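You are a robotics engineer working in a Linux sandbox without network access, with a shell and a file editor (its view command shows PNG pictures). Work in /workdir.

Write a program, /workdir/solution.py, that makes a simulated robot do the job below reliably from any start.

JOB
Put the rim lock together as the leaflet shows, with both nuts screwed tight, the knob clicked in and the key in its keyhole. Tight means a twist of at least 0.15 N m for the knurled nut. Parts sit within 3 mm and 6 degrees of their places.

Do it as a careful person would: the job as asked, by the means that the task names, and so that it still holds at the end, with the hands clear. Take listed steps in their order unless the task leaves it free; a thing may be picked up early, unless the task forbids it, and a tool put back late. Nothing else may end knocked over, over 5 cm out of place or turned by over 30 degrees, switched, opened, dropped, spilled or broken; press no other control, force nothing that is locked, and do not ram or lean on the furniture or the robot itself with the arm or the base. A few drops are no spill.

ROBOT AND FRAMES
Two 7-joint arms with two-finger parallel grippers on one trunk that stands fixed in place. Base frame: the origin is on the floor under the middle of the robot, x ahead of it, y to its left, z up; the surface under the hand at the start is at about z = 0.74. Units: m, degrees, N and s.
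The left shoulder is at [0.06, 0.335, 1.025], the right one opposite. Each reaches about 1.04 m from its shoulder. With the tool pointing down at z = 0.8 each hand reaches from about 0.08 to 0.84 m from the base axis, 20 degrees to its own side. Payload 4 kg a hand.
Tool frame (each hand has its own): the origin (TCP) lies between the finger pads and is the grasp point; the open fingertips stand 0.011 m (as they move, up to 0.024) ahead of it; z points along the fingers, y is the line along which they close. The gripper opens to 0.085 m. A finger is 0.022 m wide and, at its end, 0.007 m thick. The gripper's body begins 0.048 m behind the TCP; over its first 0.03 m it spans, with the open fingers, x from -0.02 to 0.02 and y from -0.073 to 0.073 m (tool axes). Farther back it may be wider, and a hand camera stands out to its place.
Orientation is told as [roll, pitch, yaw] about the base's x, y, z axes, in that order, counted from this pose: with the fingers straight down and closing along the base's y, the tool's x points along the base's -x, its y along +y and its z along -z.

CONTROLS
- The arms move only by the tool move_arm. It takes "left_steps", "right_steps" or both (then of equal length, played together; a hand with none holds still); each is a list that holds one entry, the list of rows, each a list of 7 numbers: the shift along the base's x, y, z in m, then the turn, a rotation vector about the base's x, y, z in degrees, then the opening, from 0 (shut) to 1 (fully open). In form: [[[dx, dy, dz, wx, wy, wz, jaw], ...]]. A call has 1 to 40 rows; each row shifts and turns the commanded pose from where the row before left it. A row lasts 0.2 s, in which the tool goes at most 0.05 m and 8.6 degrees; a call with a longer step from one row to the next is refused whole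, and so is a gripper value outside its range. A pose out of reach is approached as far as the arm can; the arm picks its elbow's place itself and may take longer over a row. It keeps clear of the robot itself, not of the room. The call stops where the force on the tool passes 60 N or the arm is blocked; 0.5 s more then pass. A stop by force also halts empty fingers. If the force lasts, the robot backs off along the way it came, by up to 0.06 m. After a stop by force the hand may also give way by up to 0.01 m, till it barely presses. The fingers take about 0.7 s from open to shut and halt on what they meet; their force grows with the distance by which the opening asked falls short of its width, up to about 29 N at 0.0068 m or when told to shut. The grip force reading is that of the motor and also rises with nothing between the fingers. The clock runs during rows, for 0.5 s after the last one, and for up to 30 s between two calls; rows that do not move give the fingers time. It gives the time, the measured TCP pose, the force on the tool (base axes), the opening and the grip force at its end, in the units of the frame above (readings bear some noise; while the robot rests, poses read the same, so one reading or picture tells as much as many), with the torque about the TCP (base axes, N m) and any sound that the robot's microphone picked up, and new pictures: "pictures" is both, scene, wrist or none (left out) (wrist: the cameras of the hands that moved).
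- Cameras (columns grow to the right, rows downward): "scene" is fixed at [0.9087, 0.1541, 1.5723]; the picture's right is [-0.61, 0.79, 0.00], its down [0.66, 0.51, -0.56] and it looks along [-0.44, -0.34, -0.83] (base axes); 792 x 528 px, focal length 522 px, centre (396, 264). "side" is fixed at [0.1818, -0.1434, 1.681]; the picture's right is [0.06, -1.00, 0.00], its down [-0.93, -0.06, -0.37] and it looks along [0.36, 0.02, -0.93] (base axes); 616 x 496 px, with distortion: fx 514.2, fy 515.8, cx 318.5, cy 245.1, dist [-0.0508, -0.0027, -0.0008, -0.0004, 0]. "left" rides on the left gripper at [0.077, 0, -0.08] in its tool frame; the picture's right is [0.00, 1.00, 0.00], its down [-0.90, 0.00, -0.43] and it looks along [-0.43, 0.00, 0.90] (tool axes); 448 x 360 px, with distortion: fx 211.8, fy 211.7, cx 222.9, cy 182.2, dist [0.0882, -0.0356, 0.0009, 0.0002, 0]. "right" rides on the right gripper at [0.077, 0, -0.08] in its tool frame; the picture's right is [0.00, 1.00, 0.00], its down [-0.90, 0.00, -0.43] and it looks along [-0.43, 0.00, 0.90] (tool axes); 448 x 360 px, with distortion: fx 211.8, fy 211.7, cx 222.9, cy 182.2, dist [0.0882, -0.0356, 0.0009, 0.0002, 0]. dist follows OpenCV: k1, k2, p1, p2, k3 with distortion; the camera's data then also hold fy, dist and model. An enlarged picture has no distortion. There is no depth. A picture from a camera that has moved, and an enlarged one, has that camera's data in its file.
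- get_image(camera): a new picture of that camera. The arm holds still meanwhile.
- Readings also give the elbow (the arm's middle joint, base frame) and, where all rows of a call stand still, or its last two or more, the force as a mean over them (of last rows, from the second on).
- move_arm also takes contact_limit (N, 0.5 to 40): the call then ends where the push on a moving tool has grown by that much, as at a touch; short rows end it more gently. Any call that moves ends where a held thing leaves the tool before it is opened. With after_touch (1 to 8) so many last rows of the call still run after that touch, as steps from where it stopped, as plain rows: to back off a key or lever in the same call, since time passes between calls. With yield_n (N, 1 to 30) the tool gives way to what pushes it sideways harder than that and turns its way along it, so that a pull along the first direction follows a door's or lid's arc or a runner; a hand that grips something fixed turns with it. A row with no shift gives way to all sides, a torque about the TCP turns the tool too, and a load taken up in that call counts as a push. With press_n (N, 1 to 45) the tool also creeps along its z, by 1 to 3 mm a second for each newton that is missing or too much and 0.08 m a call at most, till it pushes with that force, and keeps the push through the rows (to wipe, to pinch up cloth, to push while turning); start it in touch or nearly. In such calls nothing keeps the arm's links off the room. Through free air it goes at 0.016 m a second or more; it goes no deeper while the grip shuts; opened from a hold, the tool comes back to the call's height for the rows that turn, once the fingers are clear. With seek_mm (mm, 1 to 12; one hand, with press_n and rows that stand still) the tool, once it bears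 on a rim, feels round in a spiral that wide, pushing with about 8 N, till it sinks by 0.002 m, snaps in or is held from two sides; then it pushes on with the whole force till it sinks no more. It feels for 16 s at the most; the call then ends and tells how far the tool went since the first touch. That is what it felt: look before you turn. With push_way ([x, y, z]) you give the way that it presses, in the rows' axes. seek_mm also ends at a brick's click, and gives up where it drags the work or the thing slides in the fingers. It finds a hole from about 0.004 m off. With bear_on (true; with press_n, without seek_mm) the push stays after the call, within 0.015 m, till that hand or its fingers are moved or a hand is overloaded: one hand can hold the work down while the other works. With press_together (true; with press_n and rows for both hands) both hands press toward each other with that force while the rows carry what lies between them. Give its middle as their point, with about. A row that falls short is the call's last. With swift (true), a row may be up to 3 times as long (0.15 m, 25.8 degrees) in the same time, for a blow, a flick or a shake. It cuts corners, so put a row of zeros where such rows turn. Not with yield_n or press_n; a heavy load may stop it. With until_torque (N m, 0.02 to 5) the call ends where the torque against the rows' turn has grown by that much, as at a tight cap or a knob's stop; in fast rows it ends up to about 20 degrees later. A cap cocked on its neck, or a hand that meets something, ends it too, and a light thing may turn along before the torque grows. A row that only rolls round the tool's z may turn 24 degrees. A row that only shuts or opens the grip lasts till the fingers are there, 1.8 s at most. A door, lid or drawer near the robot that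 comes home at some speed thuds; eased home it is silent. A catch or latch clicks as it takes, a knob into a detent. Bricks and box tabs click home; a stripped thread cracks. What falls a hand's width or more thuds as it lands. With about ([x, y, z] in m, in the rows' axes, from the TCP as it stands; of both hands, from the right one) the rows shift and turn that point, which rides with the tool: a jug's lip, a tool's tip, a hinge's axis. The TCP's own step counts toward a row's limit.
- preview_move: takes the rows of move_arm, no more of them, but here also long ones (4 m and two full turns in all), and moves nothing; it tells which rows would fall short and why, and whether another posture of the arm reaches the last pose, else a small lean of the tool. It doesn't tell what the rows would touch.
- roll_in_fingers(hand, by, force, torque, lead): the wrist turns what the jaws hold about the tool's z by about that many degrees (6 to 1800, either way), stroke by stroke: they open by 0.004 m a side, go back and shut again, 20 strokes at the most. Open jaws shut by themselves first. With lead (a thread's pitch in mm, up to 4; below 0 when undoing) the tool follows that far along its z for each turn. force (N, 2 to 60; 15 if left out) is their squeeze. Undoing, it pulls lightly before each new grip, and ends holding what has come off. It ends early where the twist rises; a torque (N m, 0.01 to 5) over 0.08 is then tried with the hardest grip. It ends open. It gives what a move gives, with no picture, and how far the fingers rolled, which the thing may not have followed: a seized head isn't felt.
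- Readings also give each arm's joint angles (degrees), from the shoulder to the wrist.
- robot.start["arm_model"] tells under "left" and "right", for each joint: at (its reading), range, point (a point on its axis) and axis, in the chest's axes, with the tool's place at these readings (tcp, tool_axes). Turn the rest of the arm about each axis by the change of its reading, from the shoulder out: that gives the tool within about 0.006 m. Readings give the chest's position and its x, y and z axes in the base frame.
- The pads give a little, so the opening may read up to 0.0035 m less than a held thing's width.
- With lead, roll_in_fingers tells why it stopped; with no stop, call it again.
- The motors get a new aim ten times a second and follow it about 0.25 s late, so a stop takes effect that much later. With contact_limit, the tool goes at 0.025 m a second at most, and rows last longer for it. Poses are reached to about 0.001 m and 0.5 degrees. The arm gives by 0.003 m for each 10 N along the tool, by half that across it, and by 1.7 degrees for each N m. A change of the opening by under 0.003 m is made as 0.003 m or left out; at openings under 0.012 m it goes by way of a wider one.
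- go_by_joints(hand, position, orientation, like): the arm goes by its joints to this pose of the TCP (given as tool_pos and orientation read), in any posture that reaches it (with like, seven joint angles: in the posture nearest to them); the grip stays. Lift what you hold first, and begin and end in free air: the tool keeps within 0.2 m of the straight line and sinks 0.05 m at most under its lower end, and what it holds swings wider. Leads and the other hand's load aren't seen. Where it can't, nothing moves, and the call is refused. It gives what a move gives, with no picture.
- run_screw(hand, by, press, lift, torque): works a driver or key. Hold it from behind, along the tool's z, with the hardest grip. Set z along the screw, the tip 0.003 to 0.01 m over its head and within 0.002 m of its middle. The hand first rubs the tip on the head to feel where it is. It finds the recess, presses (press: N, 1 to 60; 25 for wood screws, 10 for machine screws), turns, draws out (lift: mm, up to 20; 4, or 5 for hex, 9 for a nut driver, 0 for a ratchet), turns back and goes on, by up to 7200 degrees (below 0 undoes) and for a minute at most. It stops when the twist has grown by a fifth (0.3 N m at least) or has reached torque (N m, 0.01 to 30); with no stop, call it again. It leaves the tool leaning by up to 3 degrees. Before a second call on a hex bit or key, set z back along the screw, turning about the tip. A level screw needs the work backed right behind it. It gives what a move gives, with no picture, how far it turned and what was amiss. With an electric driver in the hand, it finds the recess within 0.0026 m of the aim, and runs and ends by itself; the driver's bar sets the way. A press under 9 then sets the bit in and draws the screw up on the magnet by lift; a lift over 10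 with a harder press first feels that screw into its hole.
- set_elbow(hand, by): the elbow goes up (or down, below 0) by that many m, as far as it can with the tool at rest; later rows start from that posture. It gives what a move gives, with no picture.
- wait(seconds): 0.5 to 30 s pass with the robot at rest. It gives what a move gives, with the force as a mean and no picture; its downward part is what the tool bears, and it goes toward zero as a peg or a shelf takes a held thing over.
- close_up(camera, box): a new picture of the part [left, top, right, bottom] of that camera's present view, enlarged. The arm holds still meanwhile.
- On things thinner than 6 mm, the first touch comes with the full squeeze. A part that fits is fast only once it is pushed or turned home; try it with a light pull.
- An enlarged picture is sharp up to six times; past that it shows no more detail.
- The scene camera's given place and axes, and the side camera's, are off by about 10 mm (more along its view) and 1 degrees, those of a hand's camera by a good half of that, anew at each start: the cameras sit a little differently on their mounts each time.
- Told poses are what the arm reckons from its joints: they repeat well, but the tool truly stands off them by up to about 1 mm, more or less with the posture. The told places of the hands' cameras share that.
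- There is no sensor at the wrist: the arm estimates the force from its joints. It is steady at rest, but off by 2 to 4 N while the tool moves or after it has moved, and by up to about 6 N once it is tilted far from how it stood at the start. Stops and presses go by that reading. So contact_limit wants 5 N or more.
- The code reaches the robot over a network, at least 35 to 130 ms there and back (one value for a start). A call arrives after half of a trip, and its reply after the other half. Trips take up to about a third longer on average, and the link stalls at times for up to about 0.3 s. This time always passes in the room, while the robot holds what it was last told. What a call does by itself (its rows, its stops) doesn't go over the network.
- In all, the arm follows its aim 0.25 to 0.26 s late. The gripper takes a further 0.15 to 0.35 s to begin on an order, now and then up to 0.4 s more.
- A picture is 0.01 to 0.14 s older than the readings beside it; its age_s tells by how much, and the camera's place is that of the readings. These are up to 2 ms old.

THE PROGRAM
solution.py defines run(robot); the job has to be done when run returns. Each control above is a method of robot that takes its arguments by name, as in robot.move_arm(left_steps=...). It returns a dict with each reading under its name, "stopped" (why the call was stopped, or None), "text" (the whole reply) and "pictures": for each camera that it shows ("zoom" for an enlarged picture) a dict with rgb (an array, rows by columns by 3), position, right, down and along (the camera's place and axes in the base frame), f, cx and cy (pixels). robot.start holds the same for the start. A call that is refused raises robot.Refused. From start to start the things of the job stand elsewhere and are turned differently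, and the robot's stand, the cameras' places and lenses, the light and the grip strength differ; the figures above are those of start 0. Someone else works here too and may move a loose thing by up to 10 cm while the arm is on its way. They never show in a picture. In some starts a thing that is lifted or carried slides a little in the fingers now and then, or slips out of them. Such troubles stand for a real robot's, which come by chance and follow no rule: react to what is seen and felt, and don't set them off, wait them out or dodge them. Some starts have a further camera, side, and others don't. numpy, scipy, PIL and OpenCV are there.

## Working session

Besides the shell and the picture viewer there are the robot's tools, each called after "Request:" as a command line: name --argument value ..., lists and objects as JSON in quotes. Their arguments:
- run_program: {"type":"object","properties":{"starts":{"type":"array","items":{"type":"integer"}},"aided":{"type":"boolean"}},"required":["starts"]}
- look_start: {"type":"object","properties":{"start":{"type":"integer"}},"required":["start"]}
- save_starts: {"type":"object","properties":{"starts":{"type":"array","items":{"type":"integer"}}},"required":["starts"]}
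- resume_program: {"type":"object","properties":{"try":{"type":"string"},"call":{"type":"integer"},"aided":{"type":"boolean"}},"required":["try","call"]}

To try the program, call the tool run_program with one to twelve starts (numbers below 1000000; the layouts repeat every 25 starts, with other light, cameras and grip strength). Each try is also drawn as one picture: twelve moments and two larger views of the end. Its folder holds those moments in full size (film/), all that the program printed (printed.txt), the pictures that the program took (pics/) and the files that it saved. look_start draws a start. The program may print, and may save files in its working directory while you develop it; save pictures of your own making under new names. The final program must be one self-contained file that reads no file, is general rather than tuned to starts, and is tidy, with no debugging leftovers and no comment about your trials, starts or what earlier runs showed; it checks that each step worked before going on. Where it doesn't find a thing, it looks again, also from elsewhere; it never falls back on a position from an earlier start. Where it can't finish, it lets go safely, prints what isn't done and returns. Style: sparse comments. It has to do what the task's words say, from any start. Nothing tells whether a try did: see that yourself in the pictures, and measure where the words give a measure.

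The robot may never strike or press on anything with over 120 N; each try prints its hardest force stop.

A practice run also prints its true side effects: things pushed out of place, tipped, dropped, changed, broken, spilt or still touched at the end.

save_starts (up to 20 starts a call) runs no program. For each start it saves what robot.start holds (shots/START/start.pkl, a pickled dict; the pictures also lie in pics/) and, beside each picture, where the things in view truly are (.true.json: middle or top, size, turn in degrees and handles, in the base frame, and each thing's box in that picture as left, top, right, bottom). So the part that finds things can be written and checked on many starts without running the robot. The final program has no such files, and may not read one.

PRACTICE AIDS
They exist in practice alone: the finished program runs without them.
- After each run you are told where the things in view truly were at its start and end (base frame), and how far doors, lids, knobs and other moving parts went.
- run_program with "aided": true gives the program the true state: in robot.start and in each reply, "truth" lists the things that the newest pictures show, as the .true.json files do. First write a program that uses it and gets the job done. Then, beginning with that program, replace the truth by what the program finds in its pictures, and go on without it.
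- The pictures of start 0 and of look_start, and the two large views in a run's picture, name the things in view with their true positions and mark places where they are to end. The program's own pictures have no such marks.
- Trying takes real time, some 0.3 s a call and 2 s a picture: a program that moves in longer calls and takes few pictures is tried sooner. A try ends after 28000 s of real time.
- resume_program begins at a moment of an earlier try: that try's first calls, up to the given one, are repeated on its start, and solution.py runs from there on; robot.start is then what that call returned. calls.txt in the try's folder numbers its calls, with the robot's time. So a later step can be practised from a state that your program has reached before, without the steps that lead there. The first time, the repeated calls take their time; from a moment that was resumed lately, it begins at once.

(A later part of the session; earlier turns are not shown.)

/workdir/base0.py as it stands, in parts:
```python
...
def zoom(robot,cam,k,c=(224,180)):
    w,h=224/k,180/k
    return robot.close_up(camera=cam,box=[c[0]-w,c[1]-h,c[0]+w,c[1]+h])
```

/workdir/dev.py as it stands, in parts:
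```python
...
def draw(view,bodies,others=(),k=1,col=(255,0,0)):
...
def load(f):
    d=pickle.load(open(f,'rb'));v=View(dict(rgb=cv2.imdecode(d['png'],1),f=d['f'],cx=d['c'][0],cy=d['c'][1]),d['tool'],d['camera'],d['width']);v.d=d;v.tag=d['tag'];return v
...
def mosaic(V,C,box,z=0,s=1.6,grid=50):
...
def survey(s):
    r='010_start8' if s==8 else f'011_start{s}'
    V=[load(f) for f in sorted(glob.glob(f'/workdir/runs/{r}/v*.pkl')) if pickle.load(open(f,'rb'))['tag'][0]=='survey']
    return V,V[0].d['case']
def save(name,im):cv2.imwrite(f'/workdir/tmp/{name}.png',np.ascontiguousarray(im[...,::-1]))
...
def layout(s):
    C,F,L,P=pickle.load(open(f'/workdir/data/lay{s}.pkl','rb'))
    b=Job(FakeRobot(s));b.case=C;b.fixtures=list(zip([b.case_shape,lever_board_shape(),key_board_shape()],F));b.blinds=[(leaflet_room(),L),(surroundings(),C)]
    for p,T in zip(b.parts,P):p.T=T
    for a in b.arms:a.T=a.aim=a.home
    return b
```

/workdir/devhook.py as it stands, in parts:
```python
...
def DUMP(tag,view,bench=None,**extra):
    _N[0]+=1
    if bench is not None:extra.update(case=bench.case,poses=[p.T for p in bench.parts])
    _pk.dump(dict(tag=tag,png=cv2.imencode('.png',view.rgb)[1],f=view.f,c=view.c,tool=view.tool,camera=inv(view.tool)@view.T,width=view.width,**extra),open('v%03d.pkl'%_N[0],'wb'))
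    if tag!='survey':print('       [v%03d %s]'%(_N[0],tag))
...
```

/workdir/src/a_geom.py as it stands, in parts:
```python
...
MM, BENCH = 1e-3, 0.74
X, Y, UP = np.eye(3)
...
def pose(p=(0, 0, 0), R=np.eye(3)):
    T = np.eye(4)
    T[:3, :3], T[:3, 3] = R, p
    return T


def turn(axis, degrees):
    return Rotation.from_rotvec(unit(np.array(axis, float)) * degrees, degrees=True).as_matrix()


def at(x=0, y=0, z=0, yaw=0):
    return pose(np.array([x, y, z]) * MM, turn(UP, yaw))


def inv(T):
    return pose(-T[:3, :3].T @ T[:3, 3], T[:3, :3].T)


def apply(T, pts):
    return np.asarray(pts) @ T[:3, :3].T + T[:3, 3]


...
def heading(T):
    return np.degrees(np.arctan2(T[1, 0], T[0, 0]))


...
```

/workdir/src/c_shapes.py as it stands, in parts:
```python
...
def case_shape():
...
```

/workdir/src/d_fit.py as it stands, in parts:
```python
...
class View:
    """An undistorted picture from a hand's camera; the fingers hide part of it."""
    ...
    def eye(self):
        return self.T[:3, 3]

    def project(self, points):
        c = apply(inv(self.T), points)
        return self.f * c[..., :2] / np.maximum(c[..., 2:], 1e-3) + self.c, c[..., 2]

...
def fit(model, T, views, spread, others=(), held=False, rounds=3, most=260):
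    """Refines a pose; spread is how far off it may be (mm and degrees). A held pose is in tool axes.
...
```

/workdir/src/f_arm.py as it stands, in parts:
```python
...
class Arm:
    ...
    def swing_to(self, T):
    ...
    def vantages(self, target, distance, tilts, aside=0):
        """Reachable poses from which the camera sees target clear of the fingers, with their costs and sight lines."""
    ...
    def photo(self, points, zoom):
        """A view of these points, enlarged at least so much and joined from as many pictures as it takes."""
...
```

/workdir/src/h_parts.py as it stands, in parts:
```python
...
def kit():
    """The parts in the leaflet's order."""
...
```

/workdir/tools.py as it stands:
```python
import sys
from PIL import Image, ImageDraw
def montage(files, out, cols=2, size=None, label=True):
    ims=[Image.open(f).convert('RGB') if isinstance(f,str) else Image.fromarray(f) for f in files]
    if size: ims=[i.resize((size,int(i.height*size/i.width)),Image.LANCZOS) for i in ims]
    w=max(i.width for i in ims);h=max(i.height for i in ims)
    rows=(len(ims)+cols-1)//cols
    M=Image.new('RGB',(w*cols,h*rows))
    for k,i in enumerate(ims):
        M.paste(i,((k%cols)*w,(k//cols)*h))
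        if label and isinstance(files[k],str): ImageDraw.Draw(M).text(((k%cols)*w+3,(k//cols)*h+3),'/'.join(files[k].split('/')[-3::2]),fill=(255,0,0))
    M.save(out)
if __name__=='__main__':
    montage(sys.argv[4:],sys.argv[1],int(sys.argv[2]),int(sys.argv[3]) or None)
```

View /workdir/tmp/a.png

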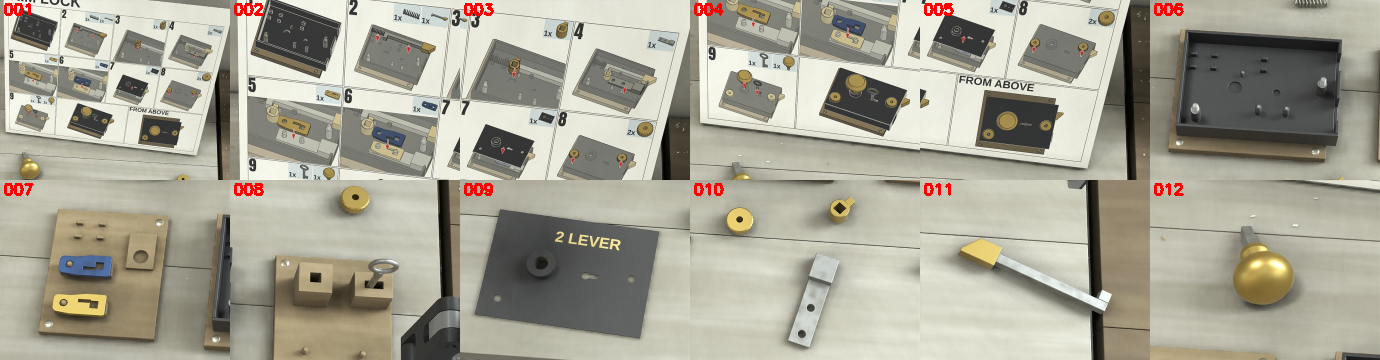

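```bash
cd /workdir; cat > tmp/t3.py <<'E'
from dev import *
for r in ('003','004','005','006'):
    F=sorted(glob.glob(f'runs/{r}_start0/pics/*zoom.png'))
    w=[(float((cv2.imread(f).min(2)>190).mean()),f) for f in F]
    print(r,len(F),[(round(a,2),f[-12:-9]) for a,f in w if a>0.25][:30])
E
./py tmp/t3.py
```

```text
003 13 []
004 15 []
005 100 [(0.33, '007'), (0.44, '009'), (0.33, '012'), (0.32, '017'), (0.44, '048'), (0.36, '051'), (0.28, '054'), (0.27, '110')]
006 40 []
```

```bash
cd /workdir; cat > tmp/t3.py <<'E'
from dev import *
F=sorted(glob.glob('runs/003_start0/pics/*zoom.png'))+sorted(glob.glob('runs/004_start0/pics/*zoom.png'))
I=[]
for f in F[:30]:
    im=cv2.resize(cv2.imread(f)[...,::-1],(230,180),interpolation=cv2.INTER_AREA).copy();cv2.putText(im,f[7]+' '+f[-12:-9],(3,14),0,.5,(255,0,0),2);I.append(im)
I+=[0*I[0]]*(-len(I)%6)
save('a',np.vstack([np.hstack(I[i:i+6]) for i in range(0,len(I),6)]))
E
./py tmp/t3.py
```

```text
(no output)
```

View /workdir/tmp/a.png

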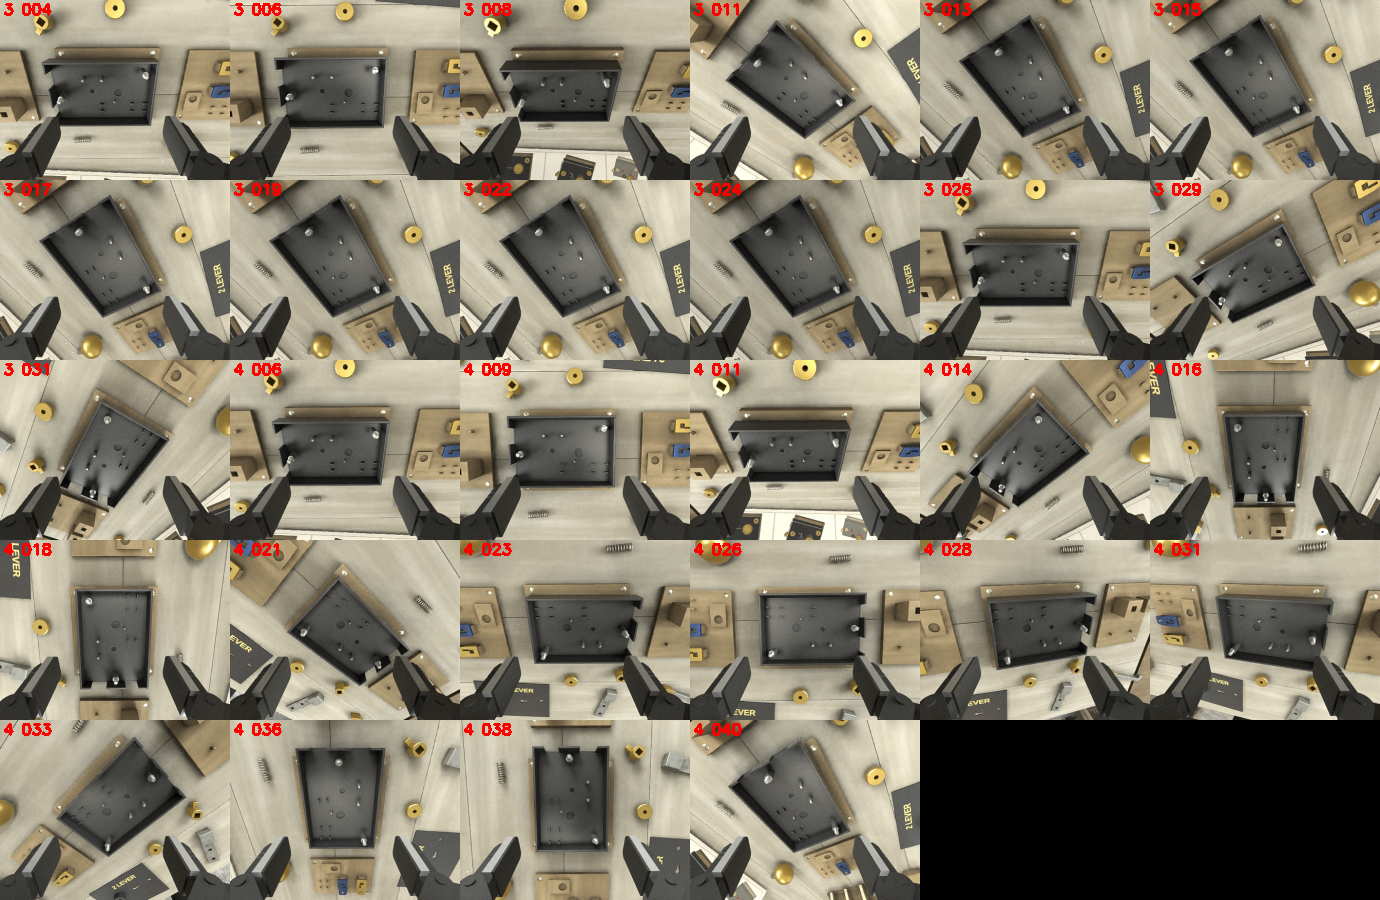

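```bash
cd /workdir; cat > tmp/t3.py <<'E'
from dev import *
F=sorted(glob.glob('runs/005_start0/pics/*zoom.png'))
I=[]
for f in F[:24]:
    im=cv2.resize(cv2.imread(f)[...,::-1],(230,180),interpolation=cv2.INTER_AREA).copy();cv2.putText(im,f[7]+' '+f[-12:-9],(3,14),0,.5,(255,0,0),2);I.append(im)
I+=[0*I[0]]*(-len(I)%6)
save('a',np.vstack([np.hstack(I[i:i+6]) for i in range(0,len(I),6)]))
E
./py tmp/t3.py
```

```text
(no output)
```

View /workdir/tmp/a.png

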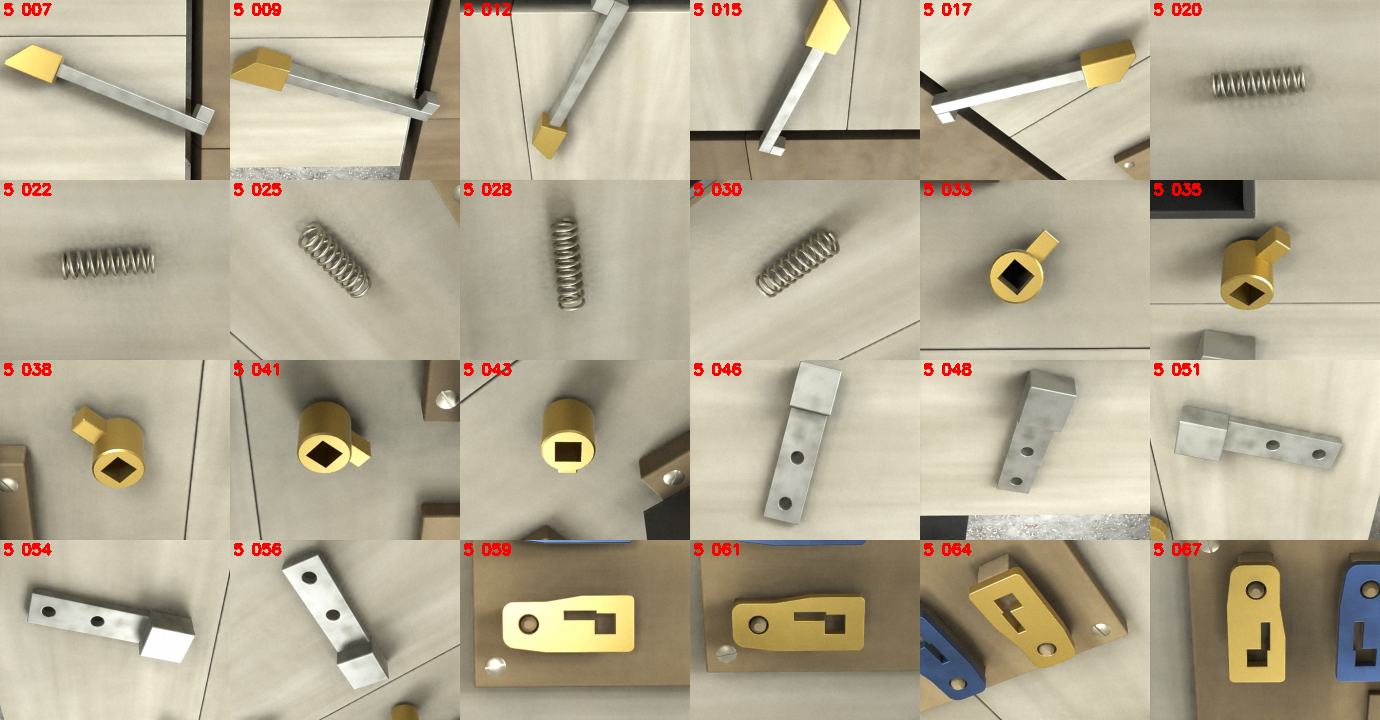

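```bash
cd /workdir; cat > tmp/main.py <<'E'
def run(robot):
    a=Arm(robot,'right');l=Arm(robot,'left');l.swing_to(l.home);a.swing_to(a.home)
    C=pose([0.607,-0.14,0.74],turn(UP,-90));L=C@at(3.5,208.5,4,-4.3)@pose(R=turn(X,62))
    for x,y in (-50,205),(50,205),(150,205),(-150,130),(-50,130),(-25,50),(125,50):
        P=apply(L,np.array([x,y,0])*MM)
        poses,costs,lines=a.vantages(P,0.26,(45,55,62))
        costs+=30*np.linalg.norm(lines+L[:3,2],axis=1)+10*(poses[:,2,0]<0.3)
        T=poses[np.argmin(costs)];a.swing_to(T)
        v=a.photo(apply(L,np.array([[x+i,y+j,0] for i in(-55,55) for j in(-45,45)])*MM),6)
        DUMP('leaf',v,L=L,xy=(x,y))
E
./build devhook.py tmp/main.py
```

```text
1569 solution.py
```

Request:
run_program --starts '[0]'

```text
start 0: the program ran to its end; ended at 113 s after 52 calls; force stops 0; side effects: none; picture: runs/016_start0/film.png
truly, at the start (base frame, m): latch bolt middle [0.448, -0.353, 0.747], turned 67.0 degrees; latch spring middle [0.717, -0.184, 0.745], turned 94.0 degrees; follower middle [0.512, -0.215, 0.75], turned -131.0 degrees; dead bolt middle [0.42, -0.192, 0.747], turned -15.0 degrees; brass lever middle [0.569, 0.051, 0.759], turned -90.0 degrees; blued lever middle [0.607, 0.051, 0.759], turned -90.0 degrees; lock cover middle [0.429, 0.002, 0.747], turned -94.0 degrees; door key middle [0.633, -0.333, 0.784], turned -90.0 degrees; knurled nut middle [0.492, -0.121, 0.746], turned -84.0 degrees; knurled nut middle [0.731, -0.323, 0.746], turned 116.0 degrees; door knob middle [0.745, 0.007, 0.755], turned -20.0 degrees; door board middle [0.562, 0.22, 0.781], turned -90.0 degrees; door board middle [0.602, 0.22, 0.781], turned -90.0 degrees; oak peg middle [0.47, 0.183,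 0.767], turned -90.0 degrees; oak peg middle [0.47, 0.221, 0.767], turned -90.0 degrees; door board middle [0.642, 0.22, 0.781], turned -90.0 degrees
truly, at the end (base frame, m): latch bolt middle [0.448, -0.353, 0.747], turned 67.0 degrees; latch spring middle [0.717, -0.184, 0.745], turned 94.0 degrees; follower middle [0.512, -0.215, 0.75], turned -131.0 degrees; dead bolt middle [0.42, -0.192, 0.747], turned -15.0 degrees; brass lever middle [0.569, 0.051, 0.759], turned -90.0 degrees; blued lever middle [0.607, 0.051, 0.759], turned -90.0 degrees; lock cover middle [0.429, 0.002, 0.747], turned -94.0 degrees; door key middle [0.633, -0.333, 0.784], turned -90.0 degrees; knurled nut middle [0.492, -0.121, 0.746], turned -84.0 degrees; knurled nut middle [0.731, -0.323, 0.746], turned 116.0 degrees; door knob middle [0.745, 0.007, 0.755], turned -20.0 degrees; lock leaflet middle [0.911, -0.152, 0.873], turned -94.0 degrees; door stile middle [0.427, 0.54, 0.76], turned -90.0 degrees; door stile middle [0.487, 0.54, 0.76], turned -90.0 degrees; planer leaflet middle [0.921, -0.68, 0.873], turned -90.0 degrees; oak peg middle [0.47, 0.259, 0.767], turned -90.0 degrees
       [v001 leaf]
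       [v002 leaf]
       [v003 leaf]
       [v004 leaf]
       [v005 leaf]
       [v006 leaf]
       [v007 leaf]
```

```bash
cd /workdir; cat > tmp/t3.py <<'E'
from dev import *
I=[]
for n in range(1,7):
    v=load(f'runs/016_start0/v{n:03d}.pkl');x,y=v.d['xy'];s=4.2
    U,W=np.meshgrid(np.arange(x-55,x+55,1/s),np.arange(y+48,y-48,-1/s))
    uv,_=v.project(apply(v.d['L'],np.dstack([U,W,0*U])*MM))
    I.append(cv2.remap(v.rgb,*uv.astype('f4').transpose(2,0,1),cv2.INTER_CUBIC)[:400,:460])
save('a',np.vstack([np.hstack(I[i:i+3]) for i in range(0,len(I),3)]))
E
./py tmp/t3.py
```

```text
(no output)
```

View /workdir/tmp/a.png

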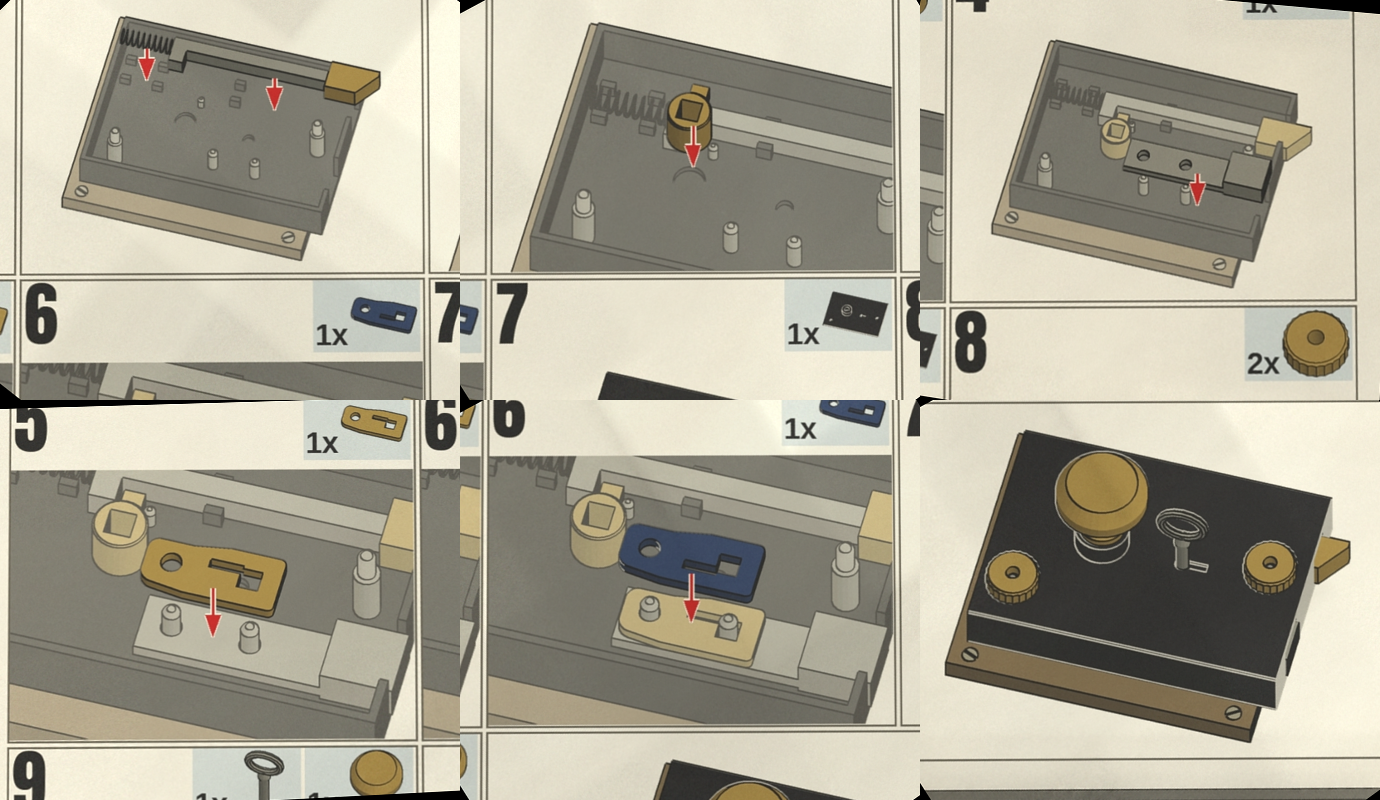

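```bash
cd /workdir; cat > tmp/t3.py <<'E'
from dev import *
K=kit();CS=case_shape()
PT={2:[((-58,-34,46.3),(123,193)),((0,-24,30.7),(271,226)),((26,-24,30.7),(334,240)),((58,2,46.3),(427,181)),((-17.8,15.6,23.2),(253,144)),((-75,52,36),(137,24)),((-75,-52,36),(70,235))],
3:[((-58,-34,46.3),(125,154)),((-75,52,36),(135,41)),((-75,-52,36),(90,181)),((75,52,36),(378,95)),((75,-52,36),(337,236)),((64.9,-65.6,0),(314,287)),((-81.8,-65.6,0),(72,232))],
1:[((-58,-34,46.3),(115,129)),((58,2,46.3),(317,122)),((0,-24,30.7),(213,151)),((26,-24,30.7),(255,160)),((-75,52,36),(124,17)),((-75,-52,36),(80,156)),((64.9,-65.6,0),(301,260)),((-81.8,-65.6,0),(62,206))],
4:[((58,2,46.3),(367,152)),((0,-24,30.7),(171,207)),((26,-24,30.7),(249,224)),((-17.8,15.6,23.2),(150,105)),((-24,2,32.2),(119,122)),((75,-35.8,36),(390,278))]}
I=[]
for n in (1,2,3,4):
    v=load(f'runs/016_start0/v{n:03d}.pkl');x,y=v.d['xy'];s=8.4
    U,W=np.meshgrid(np.arange(x-55,x+55,1/s),np.arange(y+48,y-48,-1/s))
    uv,_=v.project(apply(v.d['L'],np.dstack([U,W,0*U])*MM))
    im=cv2.remap(v.rgb,*uv.astype('f4').transpose(2,0,1),cv2.INTER_CUBIC)
    P=np.array([p for p,_ in PT[n]])*MM;q=np.array([p for _,p in PT[n]])*2.
    best=None
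    for D in (0.6,1,2,5):
        def cam(x):return pose(R=Rotation.from_rotvec(x[:3]).as_matrix())@pose([x[3],x[4],-D])
        def res(x):
            c=apply(inv(cam(x)),P);return (x[5]*D*c[:,:2]/c[:,2:]+[460,300]-q).ravel()
        r=least_squares(res,np.r_[Rotation.from_matrix(turn(UP,15)@turn(X,180+35)).as_rotvec(),0,0,4000])
        w=View(dict(rgb=im,f=r.x[5]*D,cx=460,cy=300),cam(r.x),np.eye(4),0);w.hiding=[]
        oth=[(p.shape,p.goal) for p in K[:{1:0,2:2,3:3,4:4}[n]]]
        C,sc=fit(CS,np.eye(4),[w],(0.6,0.6,0.6,.4,.4,.4),oth,rounds=5,most=900)
        print(n,D,round(np.sqrt(r.cost),1),round(sc,2))
        if best is None or sc>best[0]:best=sc,w,C
    sc,w,C=best;B=[(CS,C)]
    for p in K[:{1:2,2:2,3:3,4:4}[n]]:
        if n==1:
            T,s=max((fit(p.shape,C@at(z=h)@p.goal@t,[w],(2,.05,2,.1,.1,.1),[(CS,C)],rounds=4) for h in range(20,50,3) for t in p.twins[::18]),key=lambda f:f[1])
        else:
            T,s=max((fit(p.shape,C@at(du)@p.goal@t,[w],(1,1 if p is K[2] else .05,.05,.1,.1,3 if p is K[2] else .1),[(CS,C)]+[(o.shape,C@o.goal) for o in K[:2] if o is not p],rounds=4) for du in(-3,-1.5,0,1.5) for t in p.twins[::18]),key=lambda f:f[1])
        print('   ',p.name,round(s,2),(inv(C)@T)[:3,3]*1e3,round(heading(inv(C)@T),1));B.append((p.shape,T))
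    o=draw(w,B);I.append(cv2.resize(o[:640] if n<4 else o[100:740],(700,485),interpolation=cv2.INTER_AREA))
    if n==2:save('b',draw(w,B,k=3)[400:1100,600:1800])
save('a',np.vstack([np.hstack(I[i:i+2]) for i in range(0,len(I),2)]))
E
./py tmp/t3.py
```

```text
1 0.6 8.4 0.44
1 1 5.8 0.46
1 2 4.0 0.52
1 5 3.2 0.55
    latch spring 0.58 [-54.75   27.071  54.161] 178.5
    latch bolt 0.69 [25.317 27.093 47.869] -0.1
2 0.6 10.6 0.39
2 1 6.9 0.43
2 2 4.4 0.47
2 5 3.4 0.51
    latch spring 0.39 [-51.479  27.096  19.298] -177.5
    latch bolt 0.5 [25.228 27.206 14.365] -0.1
3 0.6 17.2 0.39
3 1 9.5 0.42
3 2 4.7 0.48
3 5 3.8 0.5
    latch spring 0.25 [-52.317  27.106  19.31 ] 90.0
    latch bolt 0.52 [25.299 27.21  14.377] -0.0
    follower 0.63 [-24.816   2.015  11.602] -1.0
4 0.6 6.1 0.31
4 1 3.5 0.33
4 2 1.9 0.42
4 5 1.8 0.47
    latch spring 0.17 [-57.299  27.087  19.292] 90.0
    latch bolt 0.56 [25.934 27.05  14.269] -0.0
    follower 0.72 [-24.166   1.897  11.592] -1.1
    dead bolt 0.73 [ -0.112 -24.101  14.2  ] 0.0
```

View /workdir/tmp/b.png

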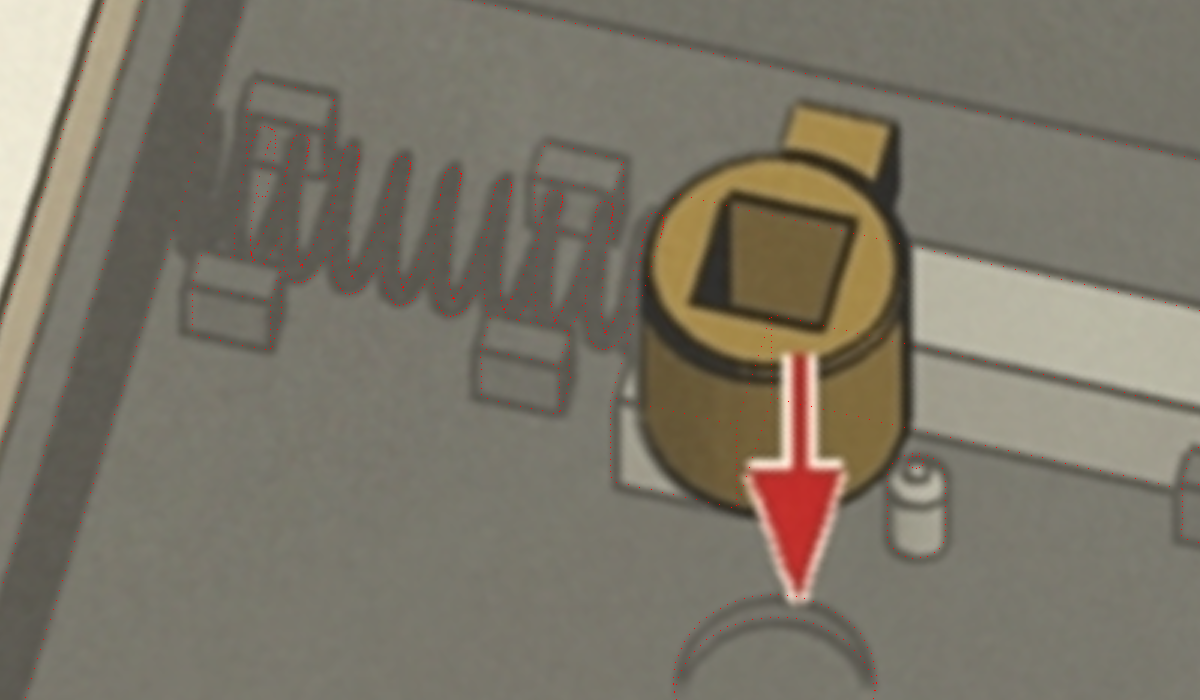

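```bash
cd /workdir; cat > tmp/t3.py <<'E'
from dev import *
I=[]
for s in (1,4,5,9,10,11):
    V,C=survey(s);im=mosaic(V,C,(-260,260,-170,190),z=8,s=1.32,grid=0);cv2.putText(im,str(s),(5,25),0,.9,(255,0,0),2);I.append(im[:470,:684])
save('a',np.vstack([np.hstack(I[i:i+2]) for i in range(0,len(I),2)]))
for s in (1,4,5,9,10,11):
    b=layout(s)
    for k in (0,2,9):
        p=b.parts[k];print(s,p.name,apply(inv(b.case),p.centre)*1e3,(inv(b.case)@p.T)[:3,2])
E
./py tmp/t3.py
```

```text
1 latch spring [-256.212  131.769    5.246] [ 0.999  0.001 -0.043]
1 follower [-153.383 -127.278   11.213] [ 0.009 -0.016  1.   ]
1 door knob [ 98.928 -14.134  15.703] [-0.045  0.95   0.309]
4 latch spring [-256.812   43.584    5.779] [ 0.722  0.691 -0.02 ]
4 follower [-135.907   48.968   19.587] [-0.007  0.064  0.998]
4 door knob [-16.669 130.911  14.684] [ 0.948 -0.096  0.305]
5 latch spring [122.082 -34.786  12.436] [ 0.774 -0.633 -0.018]
5 follower [-58.602  85.212   1.861] [-0.032  0.999  0.034]
5 door knob [-20.238 -55.429  47.355] [-0.002 -0.009  1.   ]
9 latch spring [-262.242  -97.76     5.882] [ 0.774  0.634 -0.002]
9 follower [-251.971  -30.2     10.483] [-0.    -0.001  1.   ]
9 door knob [  4.299 -81.829  15.66 ] [ 0.943 -0.131  0.304]
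10 latch spring [-227.44    90.128    4.636] [ 0.333 -0.943  0.015]
10 follower [-16.519 137.339   9.188] [-0.02   0.002  1.   ]
10 door knob [-92.645  53.936  14.384] [0.124 0.949 0.291]
11 latch spring [96.386 48.666  4.47 ] [ 0.127  0.99  -0.054]
11 follower [  64.708 -240.709   10.387] [-0.012 -0.007  1.   ]
11 door knob [-62.66   98.381  14.662] [-0.935 -0.122  0.334]
```

View /workdir/tmp/a.png

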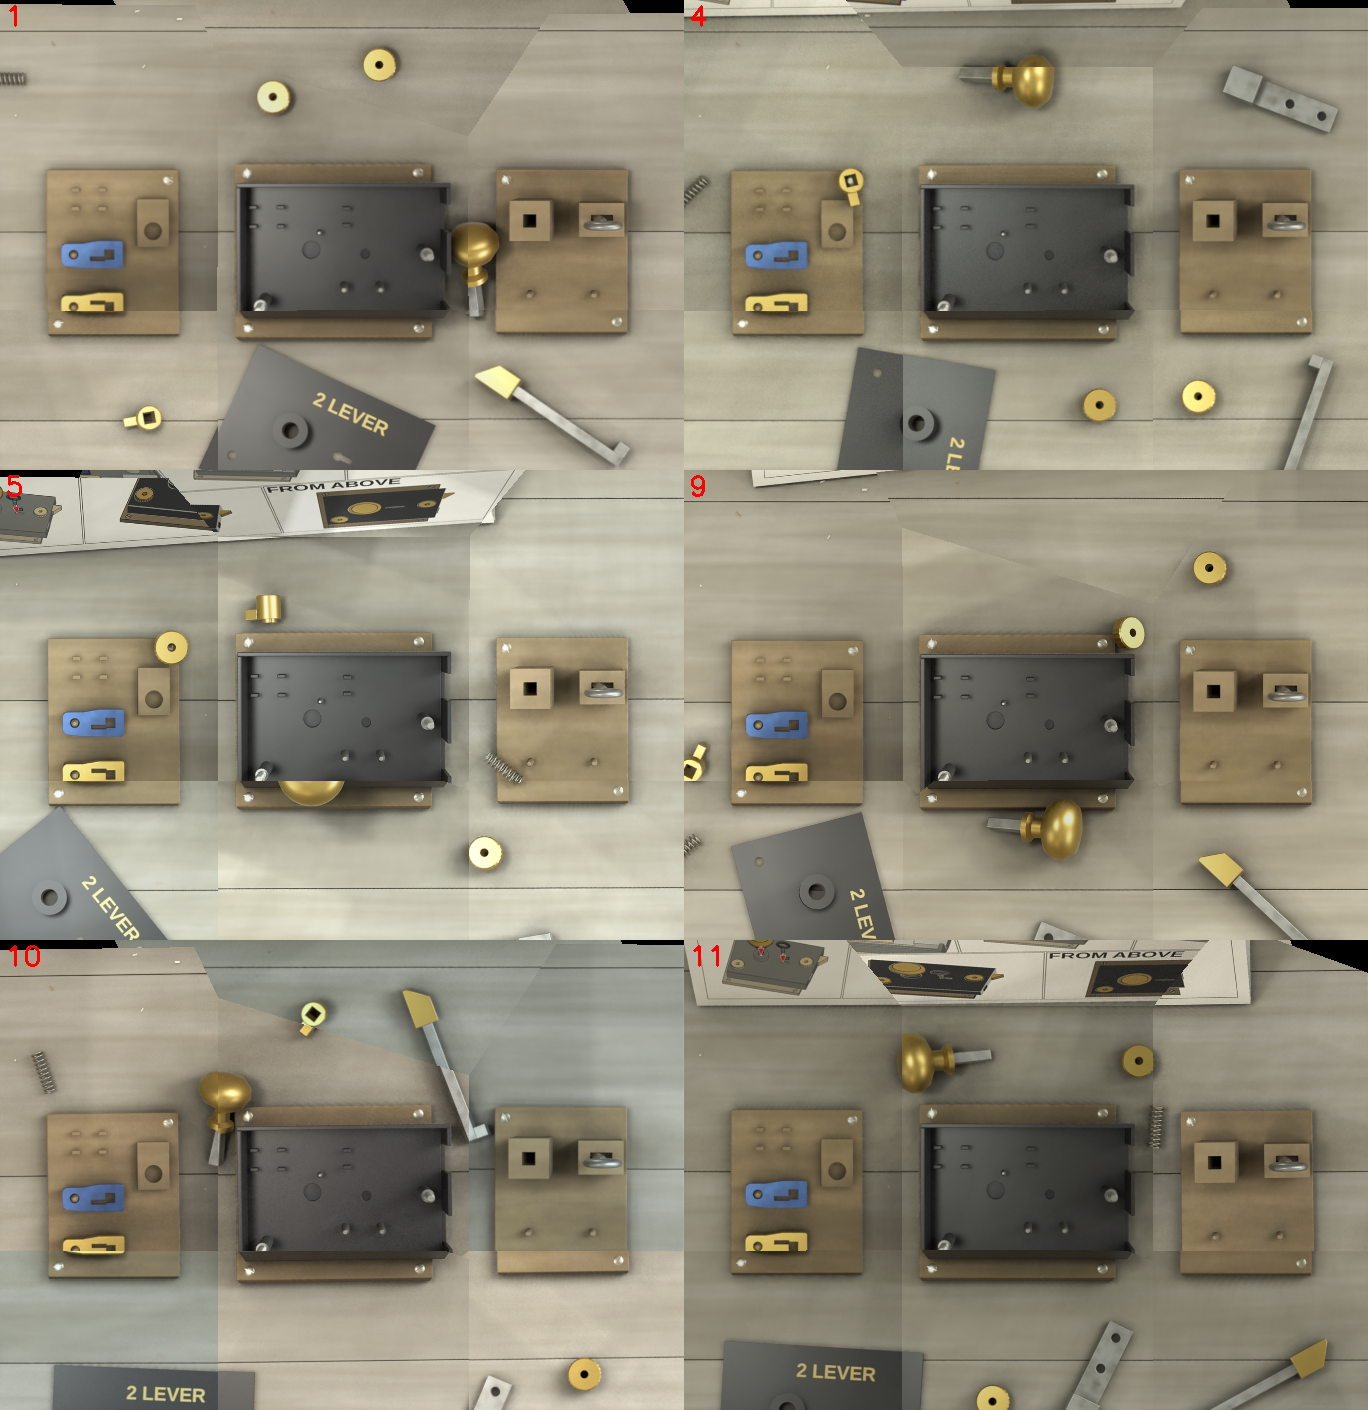

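```bash
cd /workdir && ls -la . src tmp | head -120 && wc -l src/*.py && cat build
```

```text
.:
total 168
drwxr-xr-x 10 agent agent  4096 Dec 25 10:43 .
drwxr-xr-x 22 root  root   4096 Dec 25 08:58 ..
drwxr-xr-x  2 agent agent  4096 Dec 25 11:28 __pycache__
-rw-r--r--  1 agent agent  1631 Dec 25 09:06 base0.py
-rwxr-xr-x  1 agent agent   175 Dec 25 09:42 build
drwxr-xr-x  2 agent agent  4096 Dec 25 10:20 data
-rw-r--r--  1 agent agent  7266 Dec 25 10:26 dev.py
-rw-r--r--  1 agent agent  1970 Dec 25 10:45 devhook.py
-rw-r--r--  1 agent agent  1365 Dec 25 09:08 kin0.py
-rw-r--r--  1 agent agent   973 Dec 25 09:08 kin1.py
drwxr-xr-x  2 agent agent  4096 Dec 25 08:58 pics
-rwxr-xr-x  1 agent agent    75 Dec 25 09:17 py
drwxr-xr-x 31 agent agent  4096 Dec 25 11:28 runs
drwxr-xr-x 14 agent agent  4096 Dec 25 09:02 shots
-rw-r--r--  1 agent agent  1024 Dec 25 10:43 show.py
-rw-r--r--  1 agent agent 78024 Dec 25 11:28 solution.py
drwxr-xr-x  2 agent agent  4096 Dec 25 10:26 src
drwxr-xr-x  3 agent agent  4096 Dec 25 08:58 start0
drwxr-xr-x  2 agent agent  4096 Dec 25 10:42 tmp
-rw-r--r--  1 agent agent   770 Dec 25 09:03 tools.py
-rw-r--r--  1 agent agent   927 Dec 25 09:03 truths.py

src:
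total 108
drwxr-xr-x  2 agent agent  4096 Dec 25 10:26 .
drwxr-xr-x 10 agent agent  4096 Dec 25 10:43 ..
-rw-r--r--  1 agent agent  1881 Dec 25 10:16 a_geom.py
-rw-r--r--  1 agent agent  6344 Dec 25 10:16 b_mesh.py
-rw-r--r--  1 agent agent  7043 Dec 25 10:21 c_shapes.py
-rw-r--r--  1 agent agent  8930 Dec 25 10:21 d_fit.py
-rw-r--r--  1 agent agent  5733 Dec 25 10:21 e_find.py
-rw-r--r--  1 agent agent  8971 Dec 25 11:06 f_arm.py
-rw-r--r--  1 agent agent  1667 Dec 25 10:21 g_terrain.py
-rw-r--r--  1 agent agent  5826 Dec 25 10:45 h_parts.py
-rw-r--r--  1 agent agent 14283 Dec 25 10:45 i_bench.py
-rw-r--r--  1 agent agent  2456 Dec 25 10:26 j_plan.py
-rw-r--r--  1 agent agent 12301 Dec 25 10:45 k_job.py

tmp:
total 14500
drwxr-xr-x  2 agent agent    4096 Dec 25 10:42 .
drwxr-xr-x 10 agent agent    4096 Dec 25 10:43 ..
-rw-r--r--  1 agent agent 2222088 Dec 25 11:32 a.png
-rw-r--r--  1 agent agent  650394 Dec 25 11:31 b.png
-rw-r--r--  1 agent agent 2215479 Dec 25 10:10 m.png
-rw-r--r--  1 agent agent 2812278 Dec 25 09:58 m0.png
-rw-r--r--  1 agent agent 2724981 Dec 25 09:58 m1.png
-rw-r--r--  1 agent agent 2715796 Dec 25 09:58 m2.png
-rw-r--r--  1 agent agent 1458855 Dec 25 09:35 m3.png
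-rw-r--r--  1 agent agent     619 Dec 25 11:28 main.py
-rw-r--r--  1 agent agent    3224 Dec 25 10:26 o1
-rw-r--r--  1 agent agent    3299 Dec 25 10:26 o2
-rw-r--r--  1 agent agent     742 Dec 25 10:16 t.py
-rw-r--r--  1 agent agent     678 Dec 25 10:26 t2.py
-rw-r--r--  1 agent agent     418 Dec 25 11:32 t3.py
   79 src/a_geom.py
  141 src/b_mesh.py
  153 src/c_shapes.py
  189 src/d_fit.py
  105 src/e_find.py
  164 src/f_arm.py
   38 src/g_terrain.py
  101 src/h_parts.py
  259 src/i_bench.py
   53 src/j_plan.py
  244 src/k_job.py
 1526 total
#!/bin/bash
# ./build [extra dev files]: joins src into solution.py
cd /workdir; cat src/[a-y]_*.py "$@" > solution.py; python3 -m py_compile solution.py && wc -l solution.py
```

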